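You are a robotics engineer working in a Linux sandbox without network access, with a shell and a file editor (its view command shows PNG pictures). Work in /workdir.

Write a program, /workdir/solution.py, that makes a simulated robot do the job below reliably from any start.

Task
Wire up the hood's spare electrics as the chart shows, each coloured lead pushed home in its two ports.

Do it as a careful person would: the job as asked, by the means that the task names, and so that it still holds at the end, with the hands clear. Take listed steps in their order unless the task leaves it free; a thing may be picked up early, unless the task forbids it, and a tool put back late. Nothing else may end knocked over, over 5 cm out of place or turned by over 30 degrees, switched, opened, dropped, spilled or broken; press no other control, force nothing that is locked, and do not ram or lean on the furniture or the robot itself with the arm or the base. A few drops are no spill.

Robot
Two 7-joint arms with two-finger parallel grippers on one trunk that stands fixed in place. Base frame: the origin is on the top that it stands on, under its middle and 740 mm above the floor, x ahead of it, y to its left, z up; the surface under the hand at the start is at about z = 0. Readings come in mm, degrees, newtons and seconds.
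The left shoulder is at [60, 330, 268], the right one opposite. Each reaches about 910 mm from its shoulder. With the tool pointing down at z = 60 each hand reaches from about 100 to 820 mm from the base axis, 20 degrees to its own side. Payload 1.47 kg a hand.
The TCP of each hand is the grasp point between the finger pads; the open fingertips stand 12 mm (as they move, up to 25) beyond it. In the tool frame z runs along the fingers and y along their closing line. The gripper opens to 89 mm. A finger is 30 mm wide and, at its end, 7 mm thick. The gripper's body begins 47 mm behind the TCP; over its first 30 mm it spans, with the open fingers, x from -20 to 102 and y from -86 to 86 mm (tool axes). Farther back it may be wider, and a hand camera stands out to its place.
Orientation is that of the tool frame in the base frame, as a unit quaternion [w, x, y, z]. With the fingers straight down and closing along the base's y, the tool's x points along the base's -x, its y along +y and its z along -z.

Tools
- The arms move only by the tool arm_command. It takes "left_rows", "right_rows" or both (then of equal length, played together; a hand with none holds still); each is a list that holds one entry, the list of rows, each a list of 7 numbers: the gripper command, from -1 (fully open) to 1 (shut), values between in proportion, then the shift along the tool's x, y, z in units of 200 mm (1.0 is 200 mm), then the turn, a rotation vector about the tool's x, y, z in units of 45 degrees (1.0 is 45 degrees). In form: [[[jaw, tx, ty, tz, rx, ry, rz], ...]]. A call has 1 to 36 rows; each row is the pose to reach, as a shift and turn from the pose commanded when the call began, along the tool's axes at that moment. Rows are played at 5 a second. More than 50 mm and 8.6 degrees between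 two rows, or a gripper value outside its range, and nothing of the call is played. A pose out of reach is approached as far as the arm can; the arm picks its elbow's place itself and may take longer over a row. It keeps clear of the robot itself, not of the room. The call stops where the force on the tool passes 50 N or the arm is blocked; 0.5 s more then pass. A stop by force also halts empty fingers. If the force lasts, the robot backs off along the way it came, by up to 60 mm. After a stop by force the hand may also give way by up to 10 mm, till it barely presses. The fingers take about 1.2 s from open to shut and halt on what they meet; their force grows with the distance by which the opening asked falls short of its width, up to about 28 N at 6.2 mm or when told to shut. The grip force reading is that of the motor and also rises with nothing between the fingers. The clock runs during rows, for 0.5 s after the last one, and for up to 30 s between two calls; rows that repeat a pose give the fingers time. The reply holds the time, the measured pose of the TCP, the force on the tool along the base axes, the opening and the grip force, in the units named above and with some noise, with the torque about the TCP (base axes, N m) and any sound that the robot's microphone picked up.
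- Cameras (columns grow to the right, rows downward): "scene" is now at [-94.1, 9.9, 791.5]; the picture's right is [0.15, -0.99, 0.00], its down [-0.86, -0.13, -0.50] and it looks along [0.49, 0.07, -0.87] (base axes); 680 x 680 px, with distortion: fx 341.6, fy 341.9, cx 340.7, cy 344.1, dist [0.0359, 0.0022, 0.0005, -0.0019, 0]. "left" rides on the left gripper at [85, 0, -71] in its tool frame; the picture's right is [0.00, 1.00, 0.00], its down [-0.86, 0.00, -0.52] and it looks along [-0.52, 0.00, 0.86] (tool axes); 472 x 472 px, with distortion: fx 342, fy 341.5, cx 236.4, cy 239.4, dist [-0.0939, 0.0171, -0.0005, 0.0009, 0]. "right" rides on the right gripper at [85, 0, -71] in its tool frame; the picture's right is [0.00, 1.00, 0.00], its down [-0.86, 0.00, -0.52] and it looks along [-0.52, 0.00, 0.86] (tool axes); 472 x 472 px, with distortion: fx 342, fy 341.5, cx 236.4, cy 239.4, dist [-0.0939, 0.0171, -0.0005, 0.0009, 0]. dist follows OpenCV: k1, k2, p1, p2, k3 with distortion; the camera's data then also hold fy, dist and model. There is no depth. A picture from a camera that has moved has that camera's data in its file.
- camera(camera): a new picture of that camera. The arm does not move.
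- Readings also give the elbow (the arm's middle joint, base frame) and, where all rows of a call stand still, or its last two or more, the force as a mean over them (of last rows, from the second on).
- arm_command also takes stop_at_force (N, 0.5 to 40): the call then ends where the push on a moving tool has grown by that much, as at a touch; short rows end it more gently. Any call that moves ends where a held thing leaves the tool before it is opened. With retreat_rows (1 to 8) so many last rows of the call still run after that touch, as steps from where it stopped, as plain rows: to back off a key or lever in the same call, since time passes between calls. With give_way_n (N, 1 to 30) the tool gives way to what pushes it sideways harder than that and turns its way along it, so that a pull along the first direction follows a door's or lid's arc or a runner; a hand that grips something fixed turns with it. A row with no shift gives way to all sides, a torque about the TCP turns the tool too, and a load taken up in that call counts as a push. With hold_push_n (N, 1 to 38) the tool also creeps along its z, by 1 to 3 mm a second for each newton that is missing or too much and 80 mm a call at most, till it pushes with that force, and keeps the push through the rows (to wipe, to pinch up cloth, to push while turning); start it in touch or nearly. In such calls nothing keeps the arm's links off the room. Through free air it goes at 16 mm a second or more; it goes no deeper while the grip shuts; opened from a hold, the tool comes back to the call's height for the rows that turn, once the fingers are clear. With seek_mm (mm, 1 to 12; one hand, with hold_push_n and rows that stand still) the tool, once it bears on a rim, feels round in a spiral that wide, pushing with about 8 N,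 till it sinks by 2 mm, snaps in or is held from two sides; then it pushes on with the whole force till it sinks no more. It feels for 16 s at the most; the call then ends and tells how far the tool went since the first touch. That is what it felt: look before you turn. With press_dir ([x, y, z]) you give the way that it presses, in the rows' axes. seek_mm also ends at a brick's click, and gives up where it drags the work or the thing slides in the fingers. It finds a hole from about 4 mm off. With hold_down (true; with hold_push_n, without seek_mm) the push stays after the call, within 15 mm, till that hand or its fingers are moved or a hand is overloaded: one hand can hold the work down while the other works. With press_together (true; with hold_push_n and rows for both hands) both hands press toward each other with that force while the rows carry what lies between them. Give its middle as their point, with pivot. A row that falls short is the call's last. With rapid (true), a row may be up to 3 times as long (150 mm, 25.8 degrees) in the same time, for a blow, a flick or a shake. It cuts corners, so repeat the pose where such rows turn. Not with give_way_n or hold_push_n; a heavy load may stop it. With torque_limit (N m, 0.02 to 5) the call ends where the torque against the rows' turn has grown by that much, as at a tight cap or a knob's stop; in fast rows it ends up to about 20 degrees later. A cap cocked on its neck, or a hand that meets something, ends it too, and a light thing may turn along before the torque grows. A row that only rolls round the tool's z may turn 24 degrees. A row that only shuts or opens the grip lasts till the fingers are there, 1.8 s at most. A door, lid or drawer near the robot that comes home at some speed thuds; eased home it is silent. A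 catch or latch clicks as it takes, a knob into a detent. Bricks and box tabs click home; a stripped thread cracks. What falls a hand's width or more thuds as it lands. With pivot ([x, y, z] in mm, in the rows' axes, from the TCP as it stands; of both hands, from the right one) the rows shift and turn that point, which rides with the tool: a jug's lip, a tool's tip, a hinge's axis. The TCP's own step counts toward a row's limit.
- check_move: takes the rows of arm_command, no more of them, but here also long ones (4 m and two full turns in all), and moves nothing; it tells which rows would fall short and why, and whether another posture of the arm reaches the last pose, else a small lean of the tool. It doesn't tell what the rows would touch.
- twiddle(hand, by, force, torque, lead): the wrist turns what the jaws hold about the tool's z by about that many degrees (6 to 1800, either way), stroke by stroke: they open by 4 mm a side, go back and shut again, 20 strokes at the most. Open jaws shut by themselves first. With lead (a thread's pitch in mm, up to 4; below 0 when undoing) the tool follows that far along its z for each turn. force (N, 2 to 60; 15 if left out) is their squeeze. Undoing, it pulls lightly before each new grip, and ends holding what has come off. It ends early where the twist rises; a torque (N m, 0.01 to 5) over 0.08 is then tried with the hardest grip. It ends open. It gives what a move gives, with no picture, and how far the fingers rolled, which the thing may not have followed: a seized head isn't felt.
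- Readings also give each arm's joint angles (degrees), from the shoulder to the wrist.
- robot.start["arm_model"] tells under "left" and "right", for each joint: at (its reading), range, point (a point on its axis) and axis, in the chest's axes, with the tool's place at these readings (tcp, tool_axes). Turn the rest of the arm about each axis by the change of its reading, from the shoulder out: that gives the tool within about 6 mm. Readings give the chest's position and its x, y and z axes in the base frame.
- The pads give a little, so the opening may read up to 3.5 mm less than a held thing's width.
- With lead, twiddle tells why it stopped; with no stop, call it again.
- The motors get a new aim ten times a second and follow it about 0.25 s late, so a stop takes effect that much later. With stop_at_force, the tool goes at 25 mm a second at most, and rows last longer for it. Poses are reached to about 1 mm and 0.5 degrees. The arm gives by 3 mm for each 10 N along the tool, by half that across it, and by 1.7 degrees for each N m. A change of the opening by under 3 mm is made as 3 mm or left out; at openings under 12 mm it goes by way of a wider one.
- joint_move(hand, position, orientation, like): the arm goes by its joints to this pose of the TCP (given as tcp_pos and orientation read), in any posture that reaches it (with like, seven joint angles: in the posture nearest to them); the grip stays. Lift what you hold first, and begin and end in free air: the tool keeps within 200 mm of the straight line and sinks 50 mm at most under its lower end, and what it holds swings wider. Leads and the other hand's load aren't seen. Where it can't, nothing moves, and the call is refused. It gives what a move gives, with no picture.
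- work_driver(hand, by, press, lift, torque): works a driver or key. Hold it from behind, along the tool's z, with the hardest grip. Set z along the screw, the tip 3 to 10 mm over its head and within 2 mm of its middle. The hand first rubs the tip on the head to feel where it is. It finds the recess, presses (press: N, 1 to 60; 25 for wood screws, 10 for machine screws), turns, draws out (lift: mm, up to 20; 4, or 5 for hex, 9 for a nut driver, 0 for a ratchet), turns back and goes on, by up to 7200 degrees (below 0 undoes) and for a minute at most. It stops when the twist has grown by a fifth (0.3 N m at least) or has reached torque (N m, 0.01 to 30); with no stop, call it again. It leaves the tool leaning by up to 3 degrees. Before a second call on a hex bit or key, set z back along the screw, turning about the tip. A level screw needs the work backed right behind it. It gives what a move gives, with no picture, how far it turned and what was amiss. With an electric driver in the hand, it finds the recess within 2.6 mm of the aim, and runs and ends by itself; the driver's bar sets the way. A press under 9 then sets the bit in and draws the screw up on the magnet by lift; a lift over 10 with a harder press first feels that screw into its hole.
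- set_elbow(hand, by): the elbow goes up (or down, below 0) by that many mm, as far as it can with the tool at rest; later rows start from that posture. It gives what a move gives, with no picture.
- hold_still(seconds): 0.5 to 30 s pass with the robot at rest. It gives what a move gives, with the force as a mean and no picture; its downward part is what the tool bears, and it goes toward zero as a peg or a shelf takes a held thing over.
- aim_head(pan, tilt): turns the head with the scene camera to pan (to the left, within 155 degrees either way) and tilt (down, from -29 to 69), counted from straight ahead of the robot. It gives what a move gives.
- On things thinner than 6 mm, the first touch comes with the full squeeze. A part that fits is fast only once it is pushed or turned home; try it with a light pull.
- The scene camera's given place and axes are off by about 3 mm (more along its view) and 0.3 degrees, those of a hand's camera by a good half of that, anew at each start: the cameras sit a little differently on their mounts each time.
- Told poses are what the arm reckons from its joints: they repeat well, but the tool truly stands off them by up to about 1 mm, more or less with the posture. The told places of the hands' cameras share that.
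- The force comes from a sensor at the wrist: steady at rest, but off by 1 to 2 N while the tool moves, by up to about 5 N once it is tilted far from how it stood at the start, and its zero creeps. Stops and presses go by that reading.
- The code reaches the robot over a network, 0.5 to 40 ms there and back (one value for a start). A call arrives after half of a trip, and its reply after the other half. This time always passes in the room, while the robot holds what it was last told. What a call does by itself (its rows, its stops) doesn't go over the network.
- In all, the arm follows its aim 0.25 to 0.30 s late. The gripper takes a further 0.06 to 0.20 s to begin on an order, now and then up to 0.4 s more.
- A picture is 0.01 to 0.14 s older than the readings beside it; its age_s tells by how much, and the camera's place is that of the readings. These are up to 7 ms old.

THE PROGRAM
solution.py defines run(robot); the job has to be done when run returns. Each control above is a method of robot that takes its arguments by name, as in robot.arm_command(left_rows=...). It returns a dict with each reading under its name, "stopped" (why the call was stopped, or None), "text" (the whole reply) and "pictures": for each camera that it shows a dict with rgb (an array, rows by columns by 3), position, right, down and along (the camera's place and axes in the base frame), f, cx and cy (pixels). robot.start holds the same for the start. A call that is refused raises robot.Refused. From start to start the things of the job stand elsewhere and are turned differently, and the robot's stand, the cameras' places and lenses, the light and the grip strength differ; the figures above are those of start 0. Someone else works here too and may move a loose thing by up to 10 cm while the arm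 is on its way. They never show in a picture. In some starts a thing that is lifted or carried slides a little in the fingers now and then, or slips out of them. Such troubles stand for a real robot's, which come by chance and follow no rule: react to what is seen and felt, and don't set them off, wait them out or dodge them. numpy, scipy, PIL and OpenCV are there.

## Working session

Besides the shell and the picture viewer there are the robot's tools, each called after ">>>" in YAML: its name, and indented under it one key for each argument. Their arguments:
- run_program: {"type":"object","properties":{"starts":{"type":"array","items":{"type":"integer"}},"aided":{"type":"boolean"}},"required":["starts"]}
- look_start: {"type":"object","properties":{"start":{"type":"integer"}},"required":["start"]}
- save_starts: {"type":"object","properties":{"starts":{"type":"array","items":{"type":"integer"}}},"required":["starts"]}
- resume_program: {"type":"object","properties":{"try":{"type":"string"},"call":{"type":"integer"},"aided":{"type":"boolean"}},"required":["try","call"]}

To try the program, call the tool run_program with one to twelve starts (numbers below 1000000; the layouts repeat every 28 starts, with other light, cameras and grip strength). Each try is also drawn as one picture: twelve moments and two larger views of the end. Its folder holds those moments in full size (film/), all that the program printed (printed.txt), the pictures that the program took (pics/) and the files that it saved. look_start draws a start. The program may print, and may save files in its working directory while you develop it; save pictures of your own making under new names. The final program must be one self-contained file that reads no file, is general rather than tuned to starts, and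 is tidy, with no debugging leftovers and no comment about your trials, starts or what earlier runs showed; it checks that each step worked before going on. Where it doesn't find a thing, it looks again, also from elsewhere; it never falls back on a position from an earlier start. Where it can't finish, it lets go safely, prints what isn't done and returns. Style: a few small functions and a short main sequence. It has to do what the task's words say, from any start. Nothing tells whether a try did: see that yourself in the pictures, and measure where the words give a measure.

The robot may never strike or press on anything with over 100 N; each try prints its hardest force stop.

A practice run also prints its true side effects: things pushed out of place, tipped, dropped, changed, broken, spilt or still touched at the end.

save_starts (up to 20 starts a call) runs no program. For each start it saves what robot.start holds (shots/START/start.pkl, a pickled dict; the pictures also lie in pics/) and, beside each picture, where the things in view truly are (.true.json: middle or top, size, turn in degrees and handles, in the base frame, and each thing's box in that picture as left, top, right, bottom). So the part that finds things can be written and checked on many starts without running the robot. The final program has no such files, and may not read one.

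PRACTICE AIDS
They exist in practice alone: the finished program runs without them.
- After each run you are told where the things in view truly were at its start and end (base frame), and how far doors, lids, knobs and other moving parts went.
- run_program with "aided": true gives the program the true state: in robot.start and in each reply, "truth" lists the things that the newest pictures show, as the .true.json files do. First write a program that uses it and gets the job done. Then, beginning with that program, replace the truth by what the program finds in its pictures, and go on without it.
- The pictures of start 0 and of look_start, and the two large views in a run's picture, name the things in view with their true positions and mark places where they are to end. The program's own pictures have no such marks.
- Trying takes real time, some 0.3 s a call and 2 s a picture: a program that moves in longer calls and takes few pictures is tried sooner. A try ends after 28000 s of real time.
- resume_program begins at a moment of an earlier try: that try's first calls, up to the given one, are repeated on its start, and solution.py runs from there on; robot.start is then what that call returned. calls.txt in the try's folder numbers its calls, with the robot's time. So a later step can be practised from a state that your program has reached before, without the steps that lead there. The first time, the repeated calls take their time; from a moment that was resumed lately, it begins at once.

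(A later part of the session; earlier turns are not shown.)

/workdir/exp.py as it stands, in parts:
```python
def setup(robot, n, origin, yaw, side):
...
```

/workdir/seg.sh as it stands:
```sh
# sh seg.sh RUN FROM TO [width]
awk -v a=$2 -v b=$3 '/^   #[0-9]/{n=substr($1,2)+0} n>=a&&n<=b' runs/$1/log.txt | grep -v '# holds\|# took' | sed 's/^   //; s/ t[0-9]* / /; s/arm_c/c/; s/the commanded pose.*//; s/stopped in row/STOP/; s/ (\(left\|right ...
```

View /workdir/v/a.png

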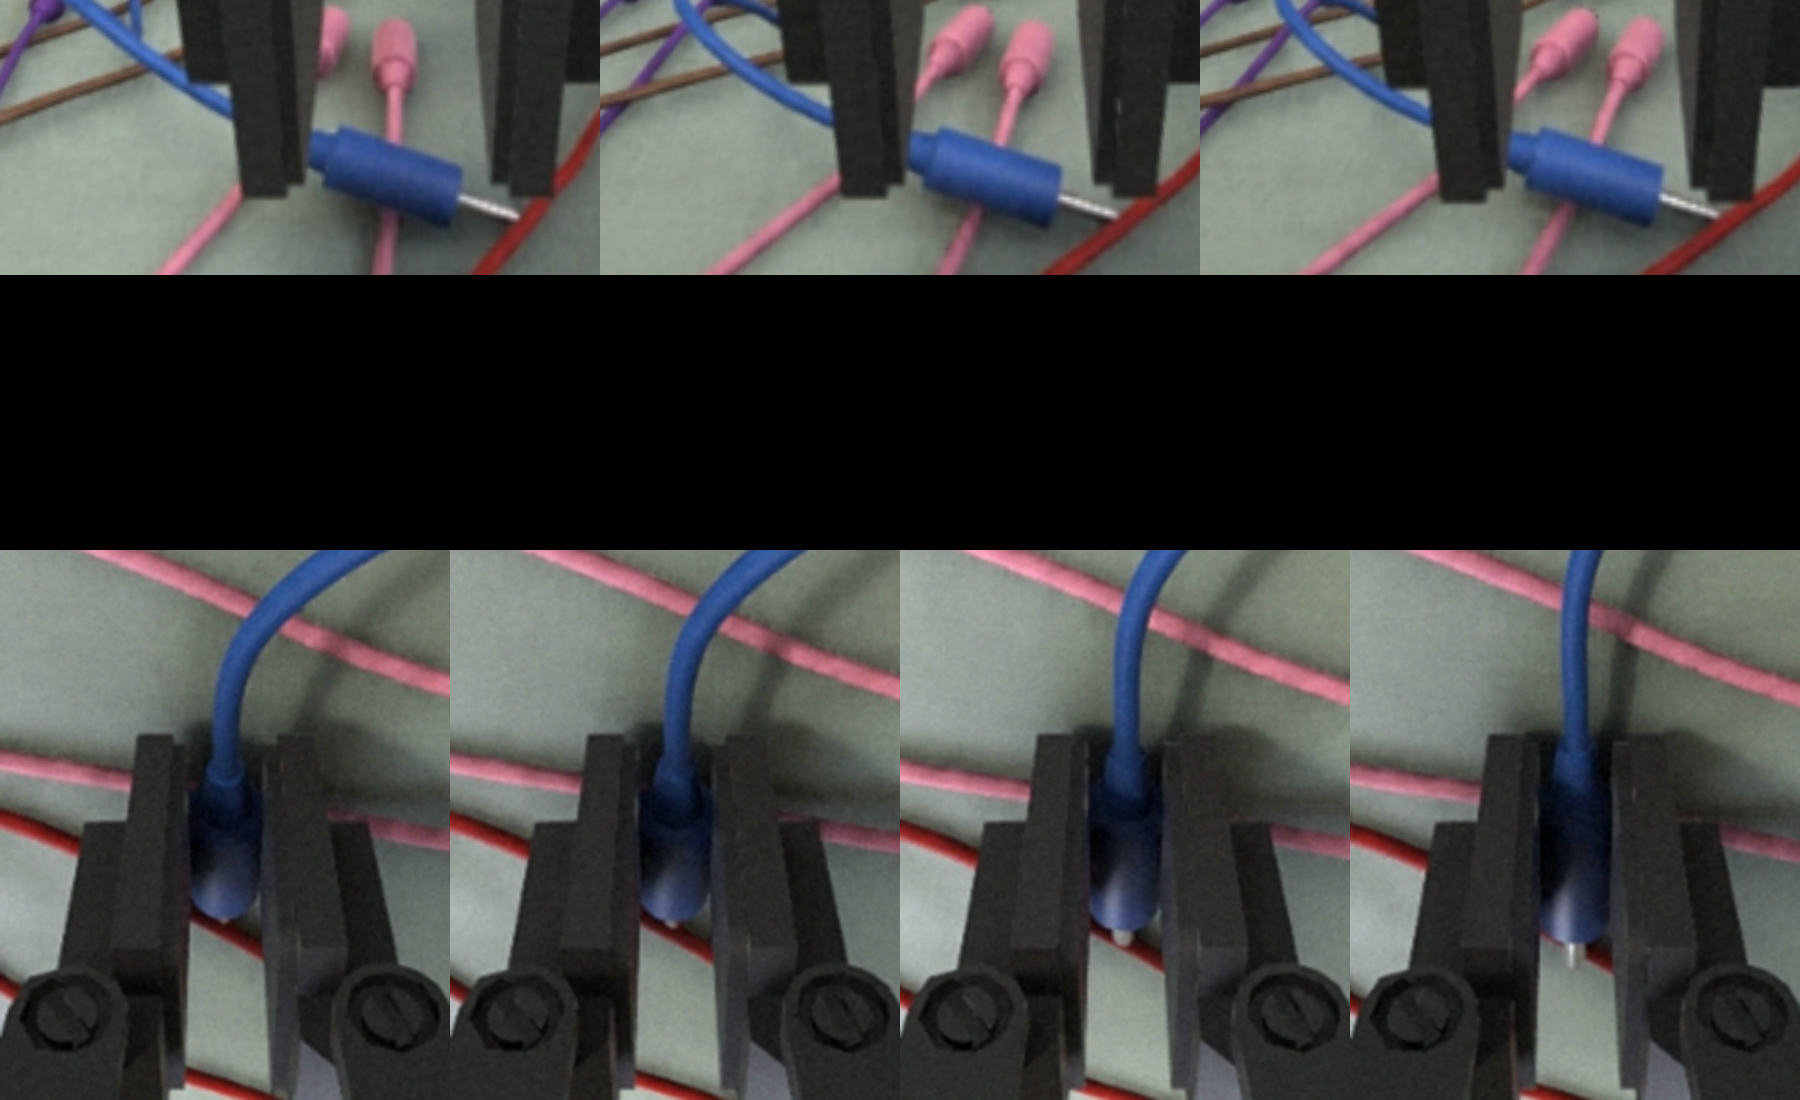

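```bash
cd /workdir
sh seg.sh 020_start176 333 360 150; grep '# holds v19\|# holds v68' runs/020_start176/log.txt | cut -c1-150;  sh seg.sh 020_start176 1042 1052 150
```

```text
#333 R c1 [-17.2,204.9,61.5] y-0 w11.5 F[0,0,0] j[66,62,76,129,-78,55] el24 
#334 R c1 [-17.2,204.7,61.5] y-0 w21.6 F[-1,0,0] j[66,62,76,129,-78,55] el24 
#335 R c3 [-28.8,205.1,61.6] y0 w21.6 F[0,0,-1] j[64,63,80,129,-76,57] el17 
#336 R c3 [-28.9,205.2,106.8] y-0 w21.6 F[0,0,0] j[61,65,78,132,-80,56] el17 
#337 R c2 [-29.3,205.1,170.6] y0 w21.6 F[0,1,0] j[57,68,74,135,-87,54] el22 
< plug_in = True
> plug_in  green
#338 R joint [-387.5,-128.9,545.1] y-111 w21.6 F[0,0,0] j[-45,0,98,167,-88,55] el131 
< park right = None
#339 L joint [-63.3,346.5,180.0] y-50 w22.3 F[1,0,0] j[-63,-7,169,7,84,-126] el706 
#341 L c1 [-63.1,346.2,180.4] y-50 w22.3 F[1,0,0] j[-63,-7,169,7,84,-126] el705 
find v19 (Plug(-83,389 y-14 s0.91) Plug(-74,424 y-15 s0.91))
LAY40#342
#343 L joint [-111.3,219.0,283.3] y-61 w22.3 F[0,1,0] j[-38,0,141,0,77,-126] el607 
#344 L joint [-157.4,247.6,282.1] y11 w22.3 F[0,0,0] j[-7,4,117,-168,-72,122] el466 
#345 joint_move REFUSED it found no way there; nothing moved
#346 L joint [-157.7,247.5,282.1] y11 w22.3 F[0,0,0] j[-7,4,117,-168,-72,121] el466 
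#347 L joint [-111.2,219.8,282.6] y-47 w22.3 F[0,0,0] j[-38,-1,141,0,77,-111] el606 
#348 L joint [-125.7,362.5,209.5] y-50 w22.3 F[0,0,0] j[-62,-2,164,14,83,-111] el677 
#350 L c1 [-125.9,362.4,209.9] y-50 w22.3 F[1,0,0] j[-62,-2,164,14,83,-111] el677 
v20 none
LAY40#351
#352 L joint [-116.1,398.4,209.7] y-50 w22.3 F[1,0,0] j[-73,4,167,19,92,-114] el722 
#354 L c1 [-116.2,398.2,210.0] y-50 w22.3 F[1,0,0] j[-73,4,167,19,92,-114] el721 
v21 none
LAY100#355
#356 L joint [-111.6,219.2,282.5] y-49 w22.3 F[0,0,0] j[-38,0,141,0,77,-114] el605 
#357 L joint [-157.4,248.0,282.2] y11 w22.3 F[0,0,0] j[-7,7,117,-167,-72,121] el467 
#358 joint_move REFUSED it found no way there; nothing moved
#359 L joint [-157.7,248.0,282.2] y10 w22.3 F[0,0,0] j[-7,7,117,-167,-72,120] el467 
#360 L joint [-111.5,219.8,282.7] y-47 w22.3 F[0,0,0] j[-38,0,141,0,77,-112] el605 
   # holds v19 C84+0:1 C94+0:1 C74+0:1 C104+0:1 C114+0:1 C64+0:1 C54+0:1 C44+0:1 B9+0:1 C124+0:2 C134+0:12 B9+24:20 C144+0:30
   # holds v19 C84+0:1 C74+0:1 C64+0:1 C54+0:1 C44+0:1 B9+0:2 C94+0:2 C104+0:11 B9+24:19 C114+0:30
   # holds v19 C84+0:1 C94+0:1 C74+0:1 C104+0:1 C114+0:1 C64+0:1 C54+0:1 C44+0:1 B9+0:1 C124+0:2 C134+0:12 B9+24:20 C144+0:30
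   # holds v19 C84+0:1 C74+0:1 C64+0:1 C54+0:1 C44+0:1 B9+0:2 C94+0:2 C104+0:11 B9+24:19 C114+0:30
   # holds v19 C84+0:1 C94+0:1 C74+0:1 C104+0:1 C114+0:1 C64+0:1 C54+0:1 C44+0:1 B9+0:1 C124+0:2 C134+0:12 B9+24:20 C144+0:30
   # holds v19 C84+0:1 C74+0:1 C64+0:1 C54+0:1 C44+0:1 B9+0:2 C94+0:2 C104+0:11 B9+24:19 C114+0:30
   # holds v19 C84+0:1 C94+0:1 C74+0:1 C104+0:1 C114+0:1 C64+0:1 C54+0:1 C44+0:1 B9+0:1 C124+0:2 C134+0:12 B9+24:20 C144+0:30
   # holds v19 C84+0:1 C74+0:1 C64+0:1 C54+0:1 C44+0:1 B9+0:2 C94+0:2 C104+0:11 B9+24:19 C114+0:30
   # holds v68 C84+0:1 C94+0:1 C104+0:1 C114+0:1 C74+0:1 C64+0:2 C54+0:2 C44+0:2 C124+0:3 B9+0:8 C134+0:12 B9+24:21 C144+0:29
#1043 L joint [-57.8,340.0,269.5] y0 w21.6 F[0,0,-1] j[-75,-3,159,13,94,-84] el749 
#1045 L c1 [-57.8,339.8,269.7] y0 w21.6 F[1,0,-1] j[-75,-3,159,13,94,-84] el748 
< order  (green) = (green)
> plug_in  green
#1047 L joint [-63.2,346.0,179.6] y-50 w21.6 F[1,0,0] j[-63,-7,168,7,84,-126] el705 
#1049 L c1 [-63.2,345.7,180.1] y-50 w21.6 F[1,0,0] j[-63,-7,168,7,84,-126] el705 
find v68 (Plug(-83,389 y-14 s0.91) Plug(-74,424 y-15 s0.91))
#1051 L joint [-110.9,220.0,282.6] y-61 w21.6 F[0,0,0] j[-38,1,141,1,77,-127] el608 
#1052 L joint [-60.4,201.8,281.7] y25 w21.6 F[1,0,0] j[-7,5,117,168,-72,143] el466 
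```

```bash
cd /workdir && wc -l core.py dev.py && sed -n 1,420p core.py
```

```text
 1039 core.py
  137 dev.py
 1176 total
"""Wires the hood's units as their chart shows. Lengths are in mm, angles in degrees, forces in N."""
from collections import namedtuple
from itertools import combinations, islice, permutations, product

import cv2
import numpy as np
from numpy.linalg import norm
from scipy import optimize
from scipy.spatial.transform import Rotation

# The board of units, measured ahead of its face and left of the switch unit's middle.
PORTS = np.r_[360, 330, 300, 235, 205, 135:-136:-30, -205:-326:-30].astype(float)
PORT_Z, BOX_TOP, BENCH = 42., 72., 600.
MAT, WOOD = (100, 117, 108), (115, 88, 55)
TOPS = [(0, 85, -350, 385, (70, 62, 52)), (0, 85, 275, 385, (190, 190, 188)),
        (48, 73, 331, 372, (165, 38, 35)), (0, 85, 179, 261, (175, 172, 138)),
        (0, 85, -160, 160, (115, 118, 130)), (42, 79, -99, 100, (180, 180, 175)),
        (0, 85, -350, -180, (48, 50, 54))]

# Each lead's colour as the chart prints it, and its tone (see tone) against the mat.
INKS = dict(green=(70, 130, 80), purple=(100, 60, 150), brown=(115, 85, 65), pink=(235, 150, 185),
            blue=(50, 90, 175), red=(195, 45, 50), white=(235, 235, 235), yellow=(235, 205, 60),
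            black=(45, 45, 48), orange=(230, 125, 55))
TONES = dict(green=(-.18, -.39, -.37), purple=(-.12, .4, .59), brown=(-.36, .36, -.21), pink=(.25, .49, .17),
             blue=(-.17, -.27, .48), red=(-.31, 1., .02), white=(.5, .12, .04), yellow=(.02, .26, -.98),
             black=(-.8, .09, .04), orange=(-.18, .61, -.62))
NEUTRAL, SURE, DOUBTFUL = ('white', 'black'), .6, .48
PLUG_RADIUS, PLUG_HALF, CORD_RADIUS, LEAD_LENGTH, FLUSH = 6., 12., 1.6, 400., 1.4

# The hand: the open finger's outline (tool x, z), its working opening and the TCP's working heights.
FINGER = np.array([(-14.3, -24), (-14.3, 10.4), (14.2, 10.4), (25.7, -.9), (25.7, -25)])
OUTLINE = np.array([(18, 45), (18, -45), (-30, 60), (-30, -60), (-105, 45), (-105, -45)])
OPENING, GRIP_BACK = 22., 9.
TOUCH_Z, GRIP_Z, SKIM_Z, CARRY_Z, CLEAR_Z, LOOK_Z, SURVEY_Z, HANG_Z = 25.2, 28.5, 38., 92., 170., 180., 270., 430.
UP, ARM_BASES = np.array([0., 0., 1.]), np.array([(60., 330., 0.), (60., -330., 0.)])

# A loose plug as it was seen, and a way to take hold of it: where and on what the fingers shut, how far that is
# behind the plug's middle, from how far behind they come, and by how much the tool is turned against the plug.
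Plug = namedtuple('Plug', 'middle yaw score')
Hold = namedtuple('Hold', 'grip radius behind run_up flip', defaults=(0, 0))


class Stuck(Exception):
    """A step that could not be done."""


# ---------------------------------------------------------------- geometry

def first(items):
    return items[0]


def heading(yaw):
    return np.array([np.cos(np.radians(yaw)), np.sin(np.radians(yaw)), 0.])


def bearing(vector):
    return np.degrees(np.arctan2(vector[1], vector[0]))


def wrap(angle):
    return (angle + 180) % 360 - 180


class Frame:
    """Level axes on the bench: ahead along yaw, left and up."""

    def __init__(self, origin, yaw):
        self.origin, self.yaw = np.array([origin[0], origin[1], 0.]), yaw
        self.axes = np.array([heading(yaw), heading(yaw + 90), UP])

    def at(self, ahead, left=0., up=0.):
        return self.origin + np.stack(np.broadcast_arrays(ahead, left, up), -1) @ self.axes

    def local(self, point):
        return (point - self.origin) @ self.axes.T

    def pose(self, ahead, left, up, pitch=0.):
        """The tool there, fingers down and pitched forward, its camera behind it."""
        return self.at(ahead, left, up), Rotation.from_euler('ZY', [self.yaw, 180 - pitch], degrees=True)


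def at_height(pose, up):
    return np.r_[pose[0][:2], up], pose[1]


def raised(pose):
    return at_height(pose, max(pose[0][2], CLEAR_Z))


def steps_along(start, path, pace):
    """The poses of a path, cut into steps that the arm takes in one row each."""
    steps = []
    for (p, r), (goal, facing) in zip([start, *path], path):
        turn = (r.inv() * facing).as_rotvec()
        count = int(max(norm(goal - p) / pace, np.degrees(norm(turn)) / 8.4)) + 1
        steps += [(p + k * (goal - p), r * Rotation.from_rotvec(k * turn)) for k in np.arange(1, count + 1) / count]
    return steps


def polish(misfit, start, steps):
    simplex = start + np.eye(len(start) + 1, len(start), -1) * steps
    return optimize.minimize(misfit, start, method='Nelder-Mead',
                             options=dict(initial_simplex=simplex, xatol=.05, fatol=1e-4))


# ---------------------------------------------------------------- pictures

def camera_axes(pic):
    return np.array([pic['right'], pic['down'], pic['along']])


def project(pic, points):
    x, y, z = np.moveaxis((points - pic['position']) @ camera_axes(pic).T, -1, 0)
    z = np.maximum(z, .4 * np.hypot(x, y) + 1e-6)
    x, y = x / z, y / z
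    k1, k2, p1, p2, k3 = pic['dist']
    r2 = x * x + y * y
    gain = 1 + r2 * (k1 + r2 * (k2 + r2 * k3))
    return np.stack([pic['cx'] + pic['f'] * (x * gain + 2 * p1 * x * y + p2 * (r2 + 2 * x * x)),
                     pic['cy'] + pic['fy'] * (y * gain + 2 * p2 * x * y + p1 * (r2 + 2 * y * y))], -1)


def sample(pic, image, points, outside=np.nan):
    """What an image taken like pic shows at a grid of points in the room."""
    pixels = project(pic, points).astype(np.float32)
    return cv2.remap(image, pixels[..., 0], pixels[..., 1], cv2.INTER_LINEAR, borderValue=(outside,) * 4)


def soften(image, width):
    return cv2.GaussianBlur(image, (0, 0), width)


def log_colour(rgb):
    return np.log(np.asarray(rgb, np.float32) + 12)


def tone(rgb, ground):
    """Lightness, redness and blueness of a colour against the ground that it lies on."""
    r, g, b = np.moveaxis(np.log((rgb / ground + .1) / 1.1), -1, 0)
    return np.stack([(r + g + b) / 3, r - g, b - g], -1).astype(np.float32)


def camera_error(pic, position, rotation, width):
    """How far a hand camera sits off its told place, in its own axes, from the open fingers' outline."""
    edge = np.diff(FINGER, axis=0)[:, None]
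    along = FINGER[:-1, None] + np.linspace(.2, .8, 15)[:, None] * edge
    outward = edge[..., ::-1] * (-1, 1) / norm(edge, axis=-1, keepdims=True)
    xz = np.array([along + outward, along - outward]).reshape(2, -1, 2)
    points = np.concatenate([np.insert(xz, 1, y, -1) for y in (width / 2, -width / 2)], 1)
    points = position + points @ rotation.as_matrix().T

    def misfit(error):
        outside, inside = sample(pic, grey, points - error @ camera_axes(pic))
        return np.nanmean(inside - outside)

    error = np.zeros(3)
    for blur in (4, 1.2):
        grey = soften(log_colour(pic['rgb']).mean(-1), blur)
        error = polish(misfit, error, 1).x
    return error


# ---------------------------------------------------------------- the board and its chart

def board_model():
    """Points on the units' tops and faces and on the mat before them, with their colours."""
    rows = [(a, BOX_TOP) for a in range(2, 85, 4)] + [(0, z) for z in range(16, 70, 8)]
    rows += [(-3, 9)] + [(a, 0) for a in range(-26, -10, 4)]
    ahead, left, up = points = np.array([np.broadcast_arrays(a, np.arange(-368., 405, 4), z)
                                         for a, z in rows]).swapaxes(0, 1)
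    colours = np.where(up[..., None] == 9, WOOD, MAT)
    for near, far, rightmost, leftmost, colour in TOPS:
        colours[(ahead >= near) & (ahead < far) & (left >= rightmost) & (left < leftmost) & (up > 12)] = colour
    return points, log_colour(colours)


def match_board(pic):
    """The board's frame in a picture of the head camera, and how well the board matches there."""
    def detail(image):
        image = image + 2 * (image - image.mean(-1, keepdims=True))
        return image - cv2.blur(image, (41, 41))

    def rough(yaw):
        turned = Frame((0, 0), yaw)
        view = detail(sample(pic, image, turned.at(ahead, left, BOX_TOP), 4.5))
        match = cv2.matchTemplate(view, model[points[2, :, 0] == BOX_TOP], cv2.TM_CCOEFF_NORMED)
        _, score, _, (j, i) = cv2.minMaxLoc(match)
        return score, *turned.at(ahead[i, j] - points[0, 0, 0], left[i, j] - points[1, 0, 0])[:2], yaw

    def misfit(x):
        view = detail(sample(pic, image, Frame(x, x[2]).at(*points), 4.5))
        return -np.corrcoef(view.ravel(), model.ravel())[0, 1]

    points, colours = board_model()
    model, image = detail(colours), log_colour(pic['rgb'])
    ahead, left = np.mgrid[100:800:4., -800:800:4.]
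    fit = polish(misfit, np.array(max(map(rough, np.arange(-90, 90, 3.)))[1:]), (12, 8, 2))
    return Frame(fit.x, fit.x[2]), -fit.fun


def match_ports(board, pics, turn):
    """The board's frame, turned by no more than turn, that fits the row of port holes, and the share that fit."""
    def moved(x):
        return Frame(board.at(x[0], x[1]), board.yaw + np.clip(x[2], -turn, turn))

    def holes(x):
        points = moved(x).at(0, PORTS[None], PORT_Z)
        return np.concatenate([sample(pic, dark, points)[0] for pic, dark in zip(pics, spots)])

    def misfit(x):
        return -np.nansum(holes(x))

    greys = [log_colour(pic['rgb']).mean(-1) for pic in pics]
    spots = [np.tanh(8 * (soften(grey, 4) - soften(grey, 2))) for grey in greys]
    best = polish(misfit, min(np.mgrid[-14:15:2, -10:11:2, -1.5:1.6:.5].reshape(3, -1).T, key=misfit), (1, 1, .2)).x
    seen = holes(best)
    return moved(best), np.mean(seen[np.isfinite(seen)] > .25)


def match_chart(pic, board):
    """Each colour's two ports, from the coloured dots under the chart's port names; None if unclear."""
    def reading(row, start, scale):
        cost = unlike[row, np.round(start + scale * (PORTS[0] - PORTS)).astype(int)]
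        colours = optimize.linear_sum_assignment(cost.repeat(2, 1))[1] // 2
        return cost[:, colours].trace(), colours, cost[:, colours]

    height, left = np.mgrid[30:-50:-1., 290:-290:-1.]
    view = sample(pic, pic['rgb'], board.at(218 + .342 * height, left, 275 + .94 * height), 0)
    paper = cv2.morphologyEx(cv2.blur(view, (3, 3)), cv2.MORPH_CLOSE, np.ones((41, 41))) + 1.
    ink = tone(cv2.blur(view, (3, 7)), paper)
    unlike = norm((ink[:, :, None] - tone(np.array(list(INKS.values())), 235.)) * (.7, 1, 1), axis=-1)
    _, colours, cost = min((reading(row, start, scale) for row in range(10, 70, 3) for start in range(30, 190)
                            for scale in np.linspace(.525, .545, 5)), key=first)
    dearer = cost - cost.diagonal()[:, None]
    if (dearer + dearer.T)[colours[:, None] != colours].min() > .1:
        return {name: list(PORTS[colours == k]) for k, name in enumerate(INKS)}


# ---------------------------------------------------------------- the leads on the mat

def mat_colour(rgb, known):
    """The bare mat's colour at every place of a view, under the light that falls there."""
    hue = tone(rgb, np.median(rgb[known], 0) + 1.)[..., 1:]
    plain = cv2.erode(np.float32(known & (norm(hue, axis=-1) < .25)), np.ones((3, 3)))[..., None]
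    filled = soften(rgb * plain, 12) / (soften(plain, 12)[..., None] + 1e-9)
    return cv2.medianBlur(np.where(plain > 0, rgb, filled).astype(np.uint8), 41) + 1.


def lead_shares(rgb, mat):
    """For every pixel, how likely it shows each lead and not the mat, a shadow or another lead's fringe."""
    tones = np.array(list(TONES.values()))
    ratios = 1.1 * np.exp(tones @ np.linalg.inv([[1 / 3, 1, 0], [1 / 3, -1, -1], [1 / 3, 0, 1]])) - .1
    expected = np.float32(mat[:, :, None] * ratios)
    expected = tone(expected / np.maximum(expected.max(-1, keepdims=True) / 255, 1), mat[:, :, None])
    expected = np.insert(expected, len(TONES), (-.15, 0, 0), 2)
    shading = [.35 if name in NEUTRAL else .15 for name in TONES] + [.25]
    seen = tone(rgb, mat)[:, :, None]
    off = seen - expected
    off[..., 0] = .35 * np.maximum(abs(off[..., 0]) - shading, 0)
    odds = np.exp(-45 * norm(off, axis=-1) / (.7 + norm(expected[..., 1:], axis=-1)))
    shares = np.float32(odds / odds.sum(-1, keepdims=True))[..., :-1]
    around = soften(shares * norm(seen * np.float32((.5, 1, 1)), axis=-1) ** 2, 1.5)
    return shares * (around == around.max(-1, keepdims=True))


class TopView:
    """A hand camera's picture laid flat at a height, a pixel to the millimetre, and sorted by colour."""

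    def __init__(self, pic, board, height=PLUG_RADIUS):
        self.board, self.eye, self.height = board, board.local(pic['position']), height
        rays = [(x, y, 1) for x in (-.72, .72) for y in (-.74, .08)] @ camera_axes(pic) @ board.axes.T
        corners = (self.eye + rays * (height - self.eye[2]) / rays[:, 2:])[:, :2]
        self.corner = corners.min(0)
        ahead, left = np.indices(np.ptp(corners, axis=0).astype(int)) + self.corner[:, None, None]
        points = board.at(ahead, left, height)
        column, row = np.moveaxis(project(pic, points), -1, 0)
        self.known = ((abs(row - 132) < 130) & (abs(column - 235.5) < 233) & (abs(left) < BENCH)
                      & ((ahead < -8 - height / 14) | (abs(left - 17) > 390)))
        self.rgb = sample(pic, soften(pic['rgb'], .7), points, 0)
        shares = lead_shares(self.rgb, mat_colour(self.rgb, self.known)) * self.known[..., None]
        self.leads, self.things = dict(zip(TONES, np.moveaxis(shares, -1, 0).copy())), shares.sum(-1)

    def cells(self, points):
        """The rows and columns at which points on or above the view's plane appear."""
        rays = self.board.local(points) - self.eye
        return self.eye[:2] + rays[..., :2] * np.maximum((self.height - self.eye[2]) / rays[..., 2:], 1) - self.corner

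    def at(self, image, points, outside=0.):
        cells = np.float32(self.cells(points))
        return cv2.remap(image, cells[..., 1], cells[..., 0], cv2.INTER_LINEAR, borderValue=outside)

    def shows(self, points):
        return self.at(np.float32(self.known), points).min() > .5

    def lead(self, colour):
        """The shares of one colour, filled in where other cords pass over it."""
        bridged = cv2.morphologyEx(self.leads[colour], cv2.MORPH_CLOSE, np.ones((11, 11)))
        return soften(np.minimum(bridged, self.leads[colour] + cv2.dilate(self.things - self.leads[colour], None)), .8)

    def likeness(self, image, frame, front=18):
        """How well a plug lying in this frame, seen from its cord up to front, explains an image."""
        along, across = np.mgrid[-34.:front, -10:11.]
        beyond = abs(across) - np.interp(along, [-24, -23, -13, -12, 12, 13], [1.6, 2.6, 4.3, 6, 6, -9])
        seen = self.at(image, frame.at(along, across))
        return seen[beyond <= 0].mean() - seen[beyond > 1].mean()

    def plugs(self, colour, ports=()):
        """The plugs of a colour that are wholly in view and not in these ports, the clearest first."""
        def misfit(x):
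            return -self.likeness(image, Frame(x, x[2]))

        image, found = self.lead(colour), []
        for port in ports:
            self.draw(image, self.board.at([0, -28], port, PORT_Z), 17, 0)
        blobs = cv2.blur(image, (9, 9)) - cv2.blur(image, (31, 31))
        for _ in range(6):
            _, strength, _, cell = cv2.minMaxLoc(blobs)
            if strength < .3:
                break
            spot = self.board.at(*(self.corner + cell[::-1]))
            guesses = (np.r_[(spot + shift * heading(yaw))[:2], yaw]
                       for yaw in range(0, 360, 10) for shift in range(-12, 13, 4))
            fit = polish(misfit, min(guesses, key=misfit), (2, 2, 5))
            plug = Plug(np.r_[fit.x[:2], 0], wrap(fit.x[2]), -fit.fun)
            cv2.circle(blobs, cell, 12, 0, -1)
            found += [plug] * int(plug.score > DOUBTFUL)
        found.sort(key=lambda plug: -plug.score)
        return [plug for k, plug in enumerate(found) if self.shows(Frame(*plug[:2]).at(*np.mgrid[-30:11:10, -3:4:6]))
                and not any(np.all(abs(Frame(*other[:2]).local(plug.middle)[:2]) < (30, 9)) for other in found[:k])]

    def cord(self, colour, plug):
        """Frames along a plug's cord, 5 mm apart and facing the plug, as far as it can be followed."""
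        image, turns = self.lead(colour), np.arange(-20, 21, 4.)
        frames = [Frame(plug.middle - 24 * heading(plug.yaw), plug.yaw)]
        while len(frames) < 29:
            fan = np.array([Frame(frames[-1].origin, frames[-1].yaw + turn).at(np.arange(-3, -22, -2.))
                            for turn in turns])
            support = self.at(image, fan).mean(1) - .004 * abs(turns)
            if support.max() < .12:
                break
            yaw = frames[-1].yaw + turns[support.argmax()]
            frames.append(Frame(frames[-1].origin - 5 * heading(yaw), yaw))
        return frames

    def draw(self, image, line, width, value):
        cv2.polylines(image, [np.int32(self.cells(np.array(line))[:, ::-1].round())], False, value, width)

    def area(self, image, frame, back, front, width, up=0.):
        """How much of an image lies in a strip along a frame."""
        return self.at(image, frame.at(*np.mgrid[-back:front, -width:width + 1.], up)).sum()

    def obstacles(self, colour, plug, cord, wired):
        """Besides a plug and its cord: the cords that hang from filled ports, the other plugs, and everything."""
        body, away, over = Frame(*plug[:2]).at([17, -12]), np.ones_like(self.things), np.zeros_like(self.things)
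        for line, width in ((body, 18), ([body[1], *(frame.origin for frame in cord)], 9)):
            self.draw(away, line, width, 0)
            self.draw(over, line, width // 3, 1)
        rest = {name: share * np.maximum(away, over * (name != colour)) for name, share in self.leads.items()}
        things = sum(rest.values()) + np.float32(~self.known) / 15
        hanging = sum((rest[name] for name in wired), things * over)
        return hanging, away * cv2.morphologyEx(self.things, cv2.MORPH_OPEN, np.ones((8, 8))), things

    def crowding(self, hold, hanging, plugs, things):
        """The area of things in the fingers' way. On a plug they stay above the cords that lie on the mat."""
        landing, width = Frame(hold.grip.at(-hold.run_up), hold.grip.yaw), 14 + hold.radius
        over = max(self.area(hanging, landing, 17, 20, width, up) for up in (0, 24, PORT_Z))
        under = self.area(plugs + hanging / 8 if hold.radius == PLUG_RADIUS else things, hold.grip, 17, 20, width)
        return over * (.5 if hold.run_up else 1) + under

    def gap(self, colour, port):
        """How far a plug of this colour stands out of a port; infinite if it is not in it."""
        image = self.lead(colour)
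        score, gap = max((self.likeness(image, Frame(self.board.at(-PLUG_HALF - gap, port + side), self.board.yaw), -2), gap)
                         for gap in np.arange(-4, 14, .25) for side in range(-3, 4))
        return gap if score > .35 else np.inf


# ---------------------------------------------------------------- the arms

class Arm:
    """An arm's kinematics, to try out postures before the arm takes them."""

    def __init__(self, model, chest):
        self.rest, (self.low, self.high) = np.radians(model['at']), np.radians(model['range']).T
        self.points, self.tcp = np.add(model['point'], chest), np.add(model['tcp'], chest)
        self.base, self.axes = self.points[0], model['axis'] / norm(model['axis'], axis=1, keepdims=True)
        self.tool = np.transpose(model['tool_axes'])

    def forward(self, angles):
        """The tool's place and axes, and each joint's place and axis."""
        turned, shift, joints = np.eye(3), np.zeros(3), []
        turns = Rotation.from_rotvec(self.axes * (angles - self.rest)[:, None]).as_matrix()
        for point, axis, turn in zip(self.points, self.axes, turns):
            joints.append((turned @ point + shift, turned @ axis))
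            shift, turned = shift + turned @ (point - turn @ point), turned @ turn
        return turned @ self.tcp + shift, turned @ self.tool, *np.swapaxes(joints, 0, 1)

    def pose(self, angles):
        tcp, tool, _, _ = self.forward(angles)
        return tcp, Rotation.from_matrix(tool)

    def azimuth(self, point):
        """The first joint's angle that turns the arm toward a point."""
        return bearing(point - self.base) * self.axes[0, 2]

    def follow(self, angles, poses, ease=(1,) * 7):
        """The postures that take the tool through poses with the least joint motion; None if out of reach."""
        postures = []
        for goal, facing in poses:
            for _ in range(30):
                tcp, tool, places, axes = self.forward(angles)
                error = np.r_[goal - tcp, 300 * Rotation.from_matrix(facing.as_matrix() @ tool.T).as_rotvec()]
                if norm(error) < 1:
                    break
                jacobian, free = np.vstack([np.cross(axes, tcp - places).T, 300 * axes.T]), np.array(ease, float)
                for _ in range(2):
                    moving = jacobian * free
                    change = free * (moving.T @ np.linalg.solve(moving @ moving.T + 30 * np.eye(6), error))
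                    free *= (angles + change > self.low) & (angles + change < self.high)
```

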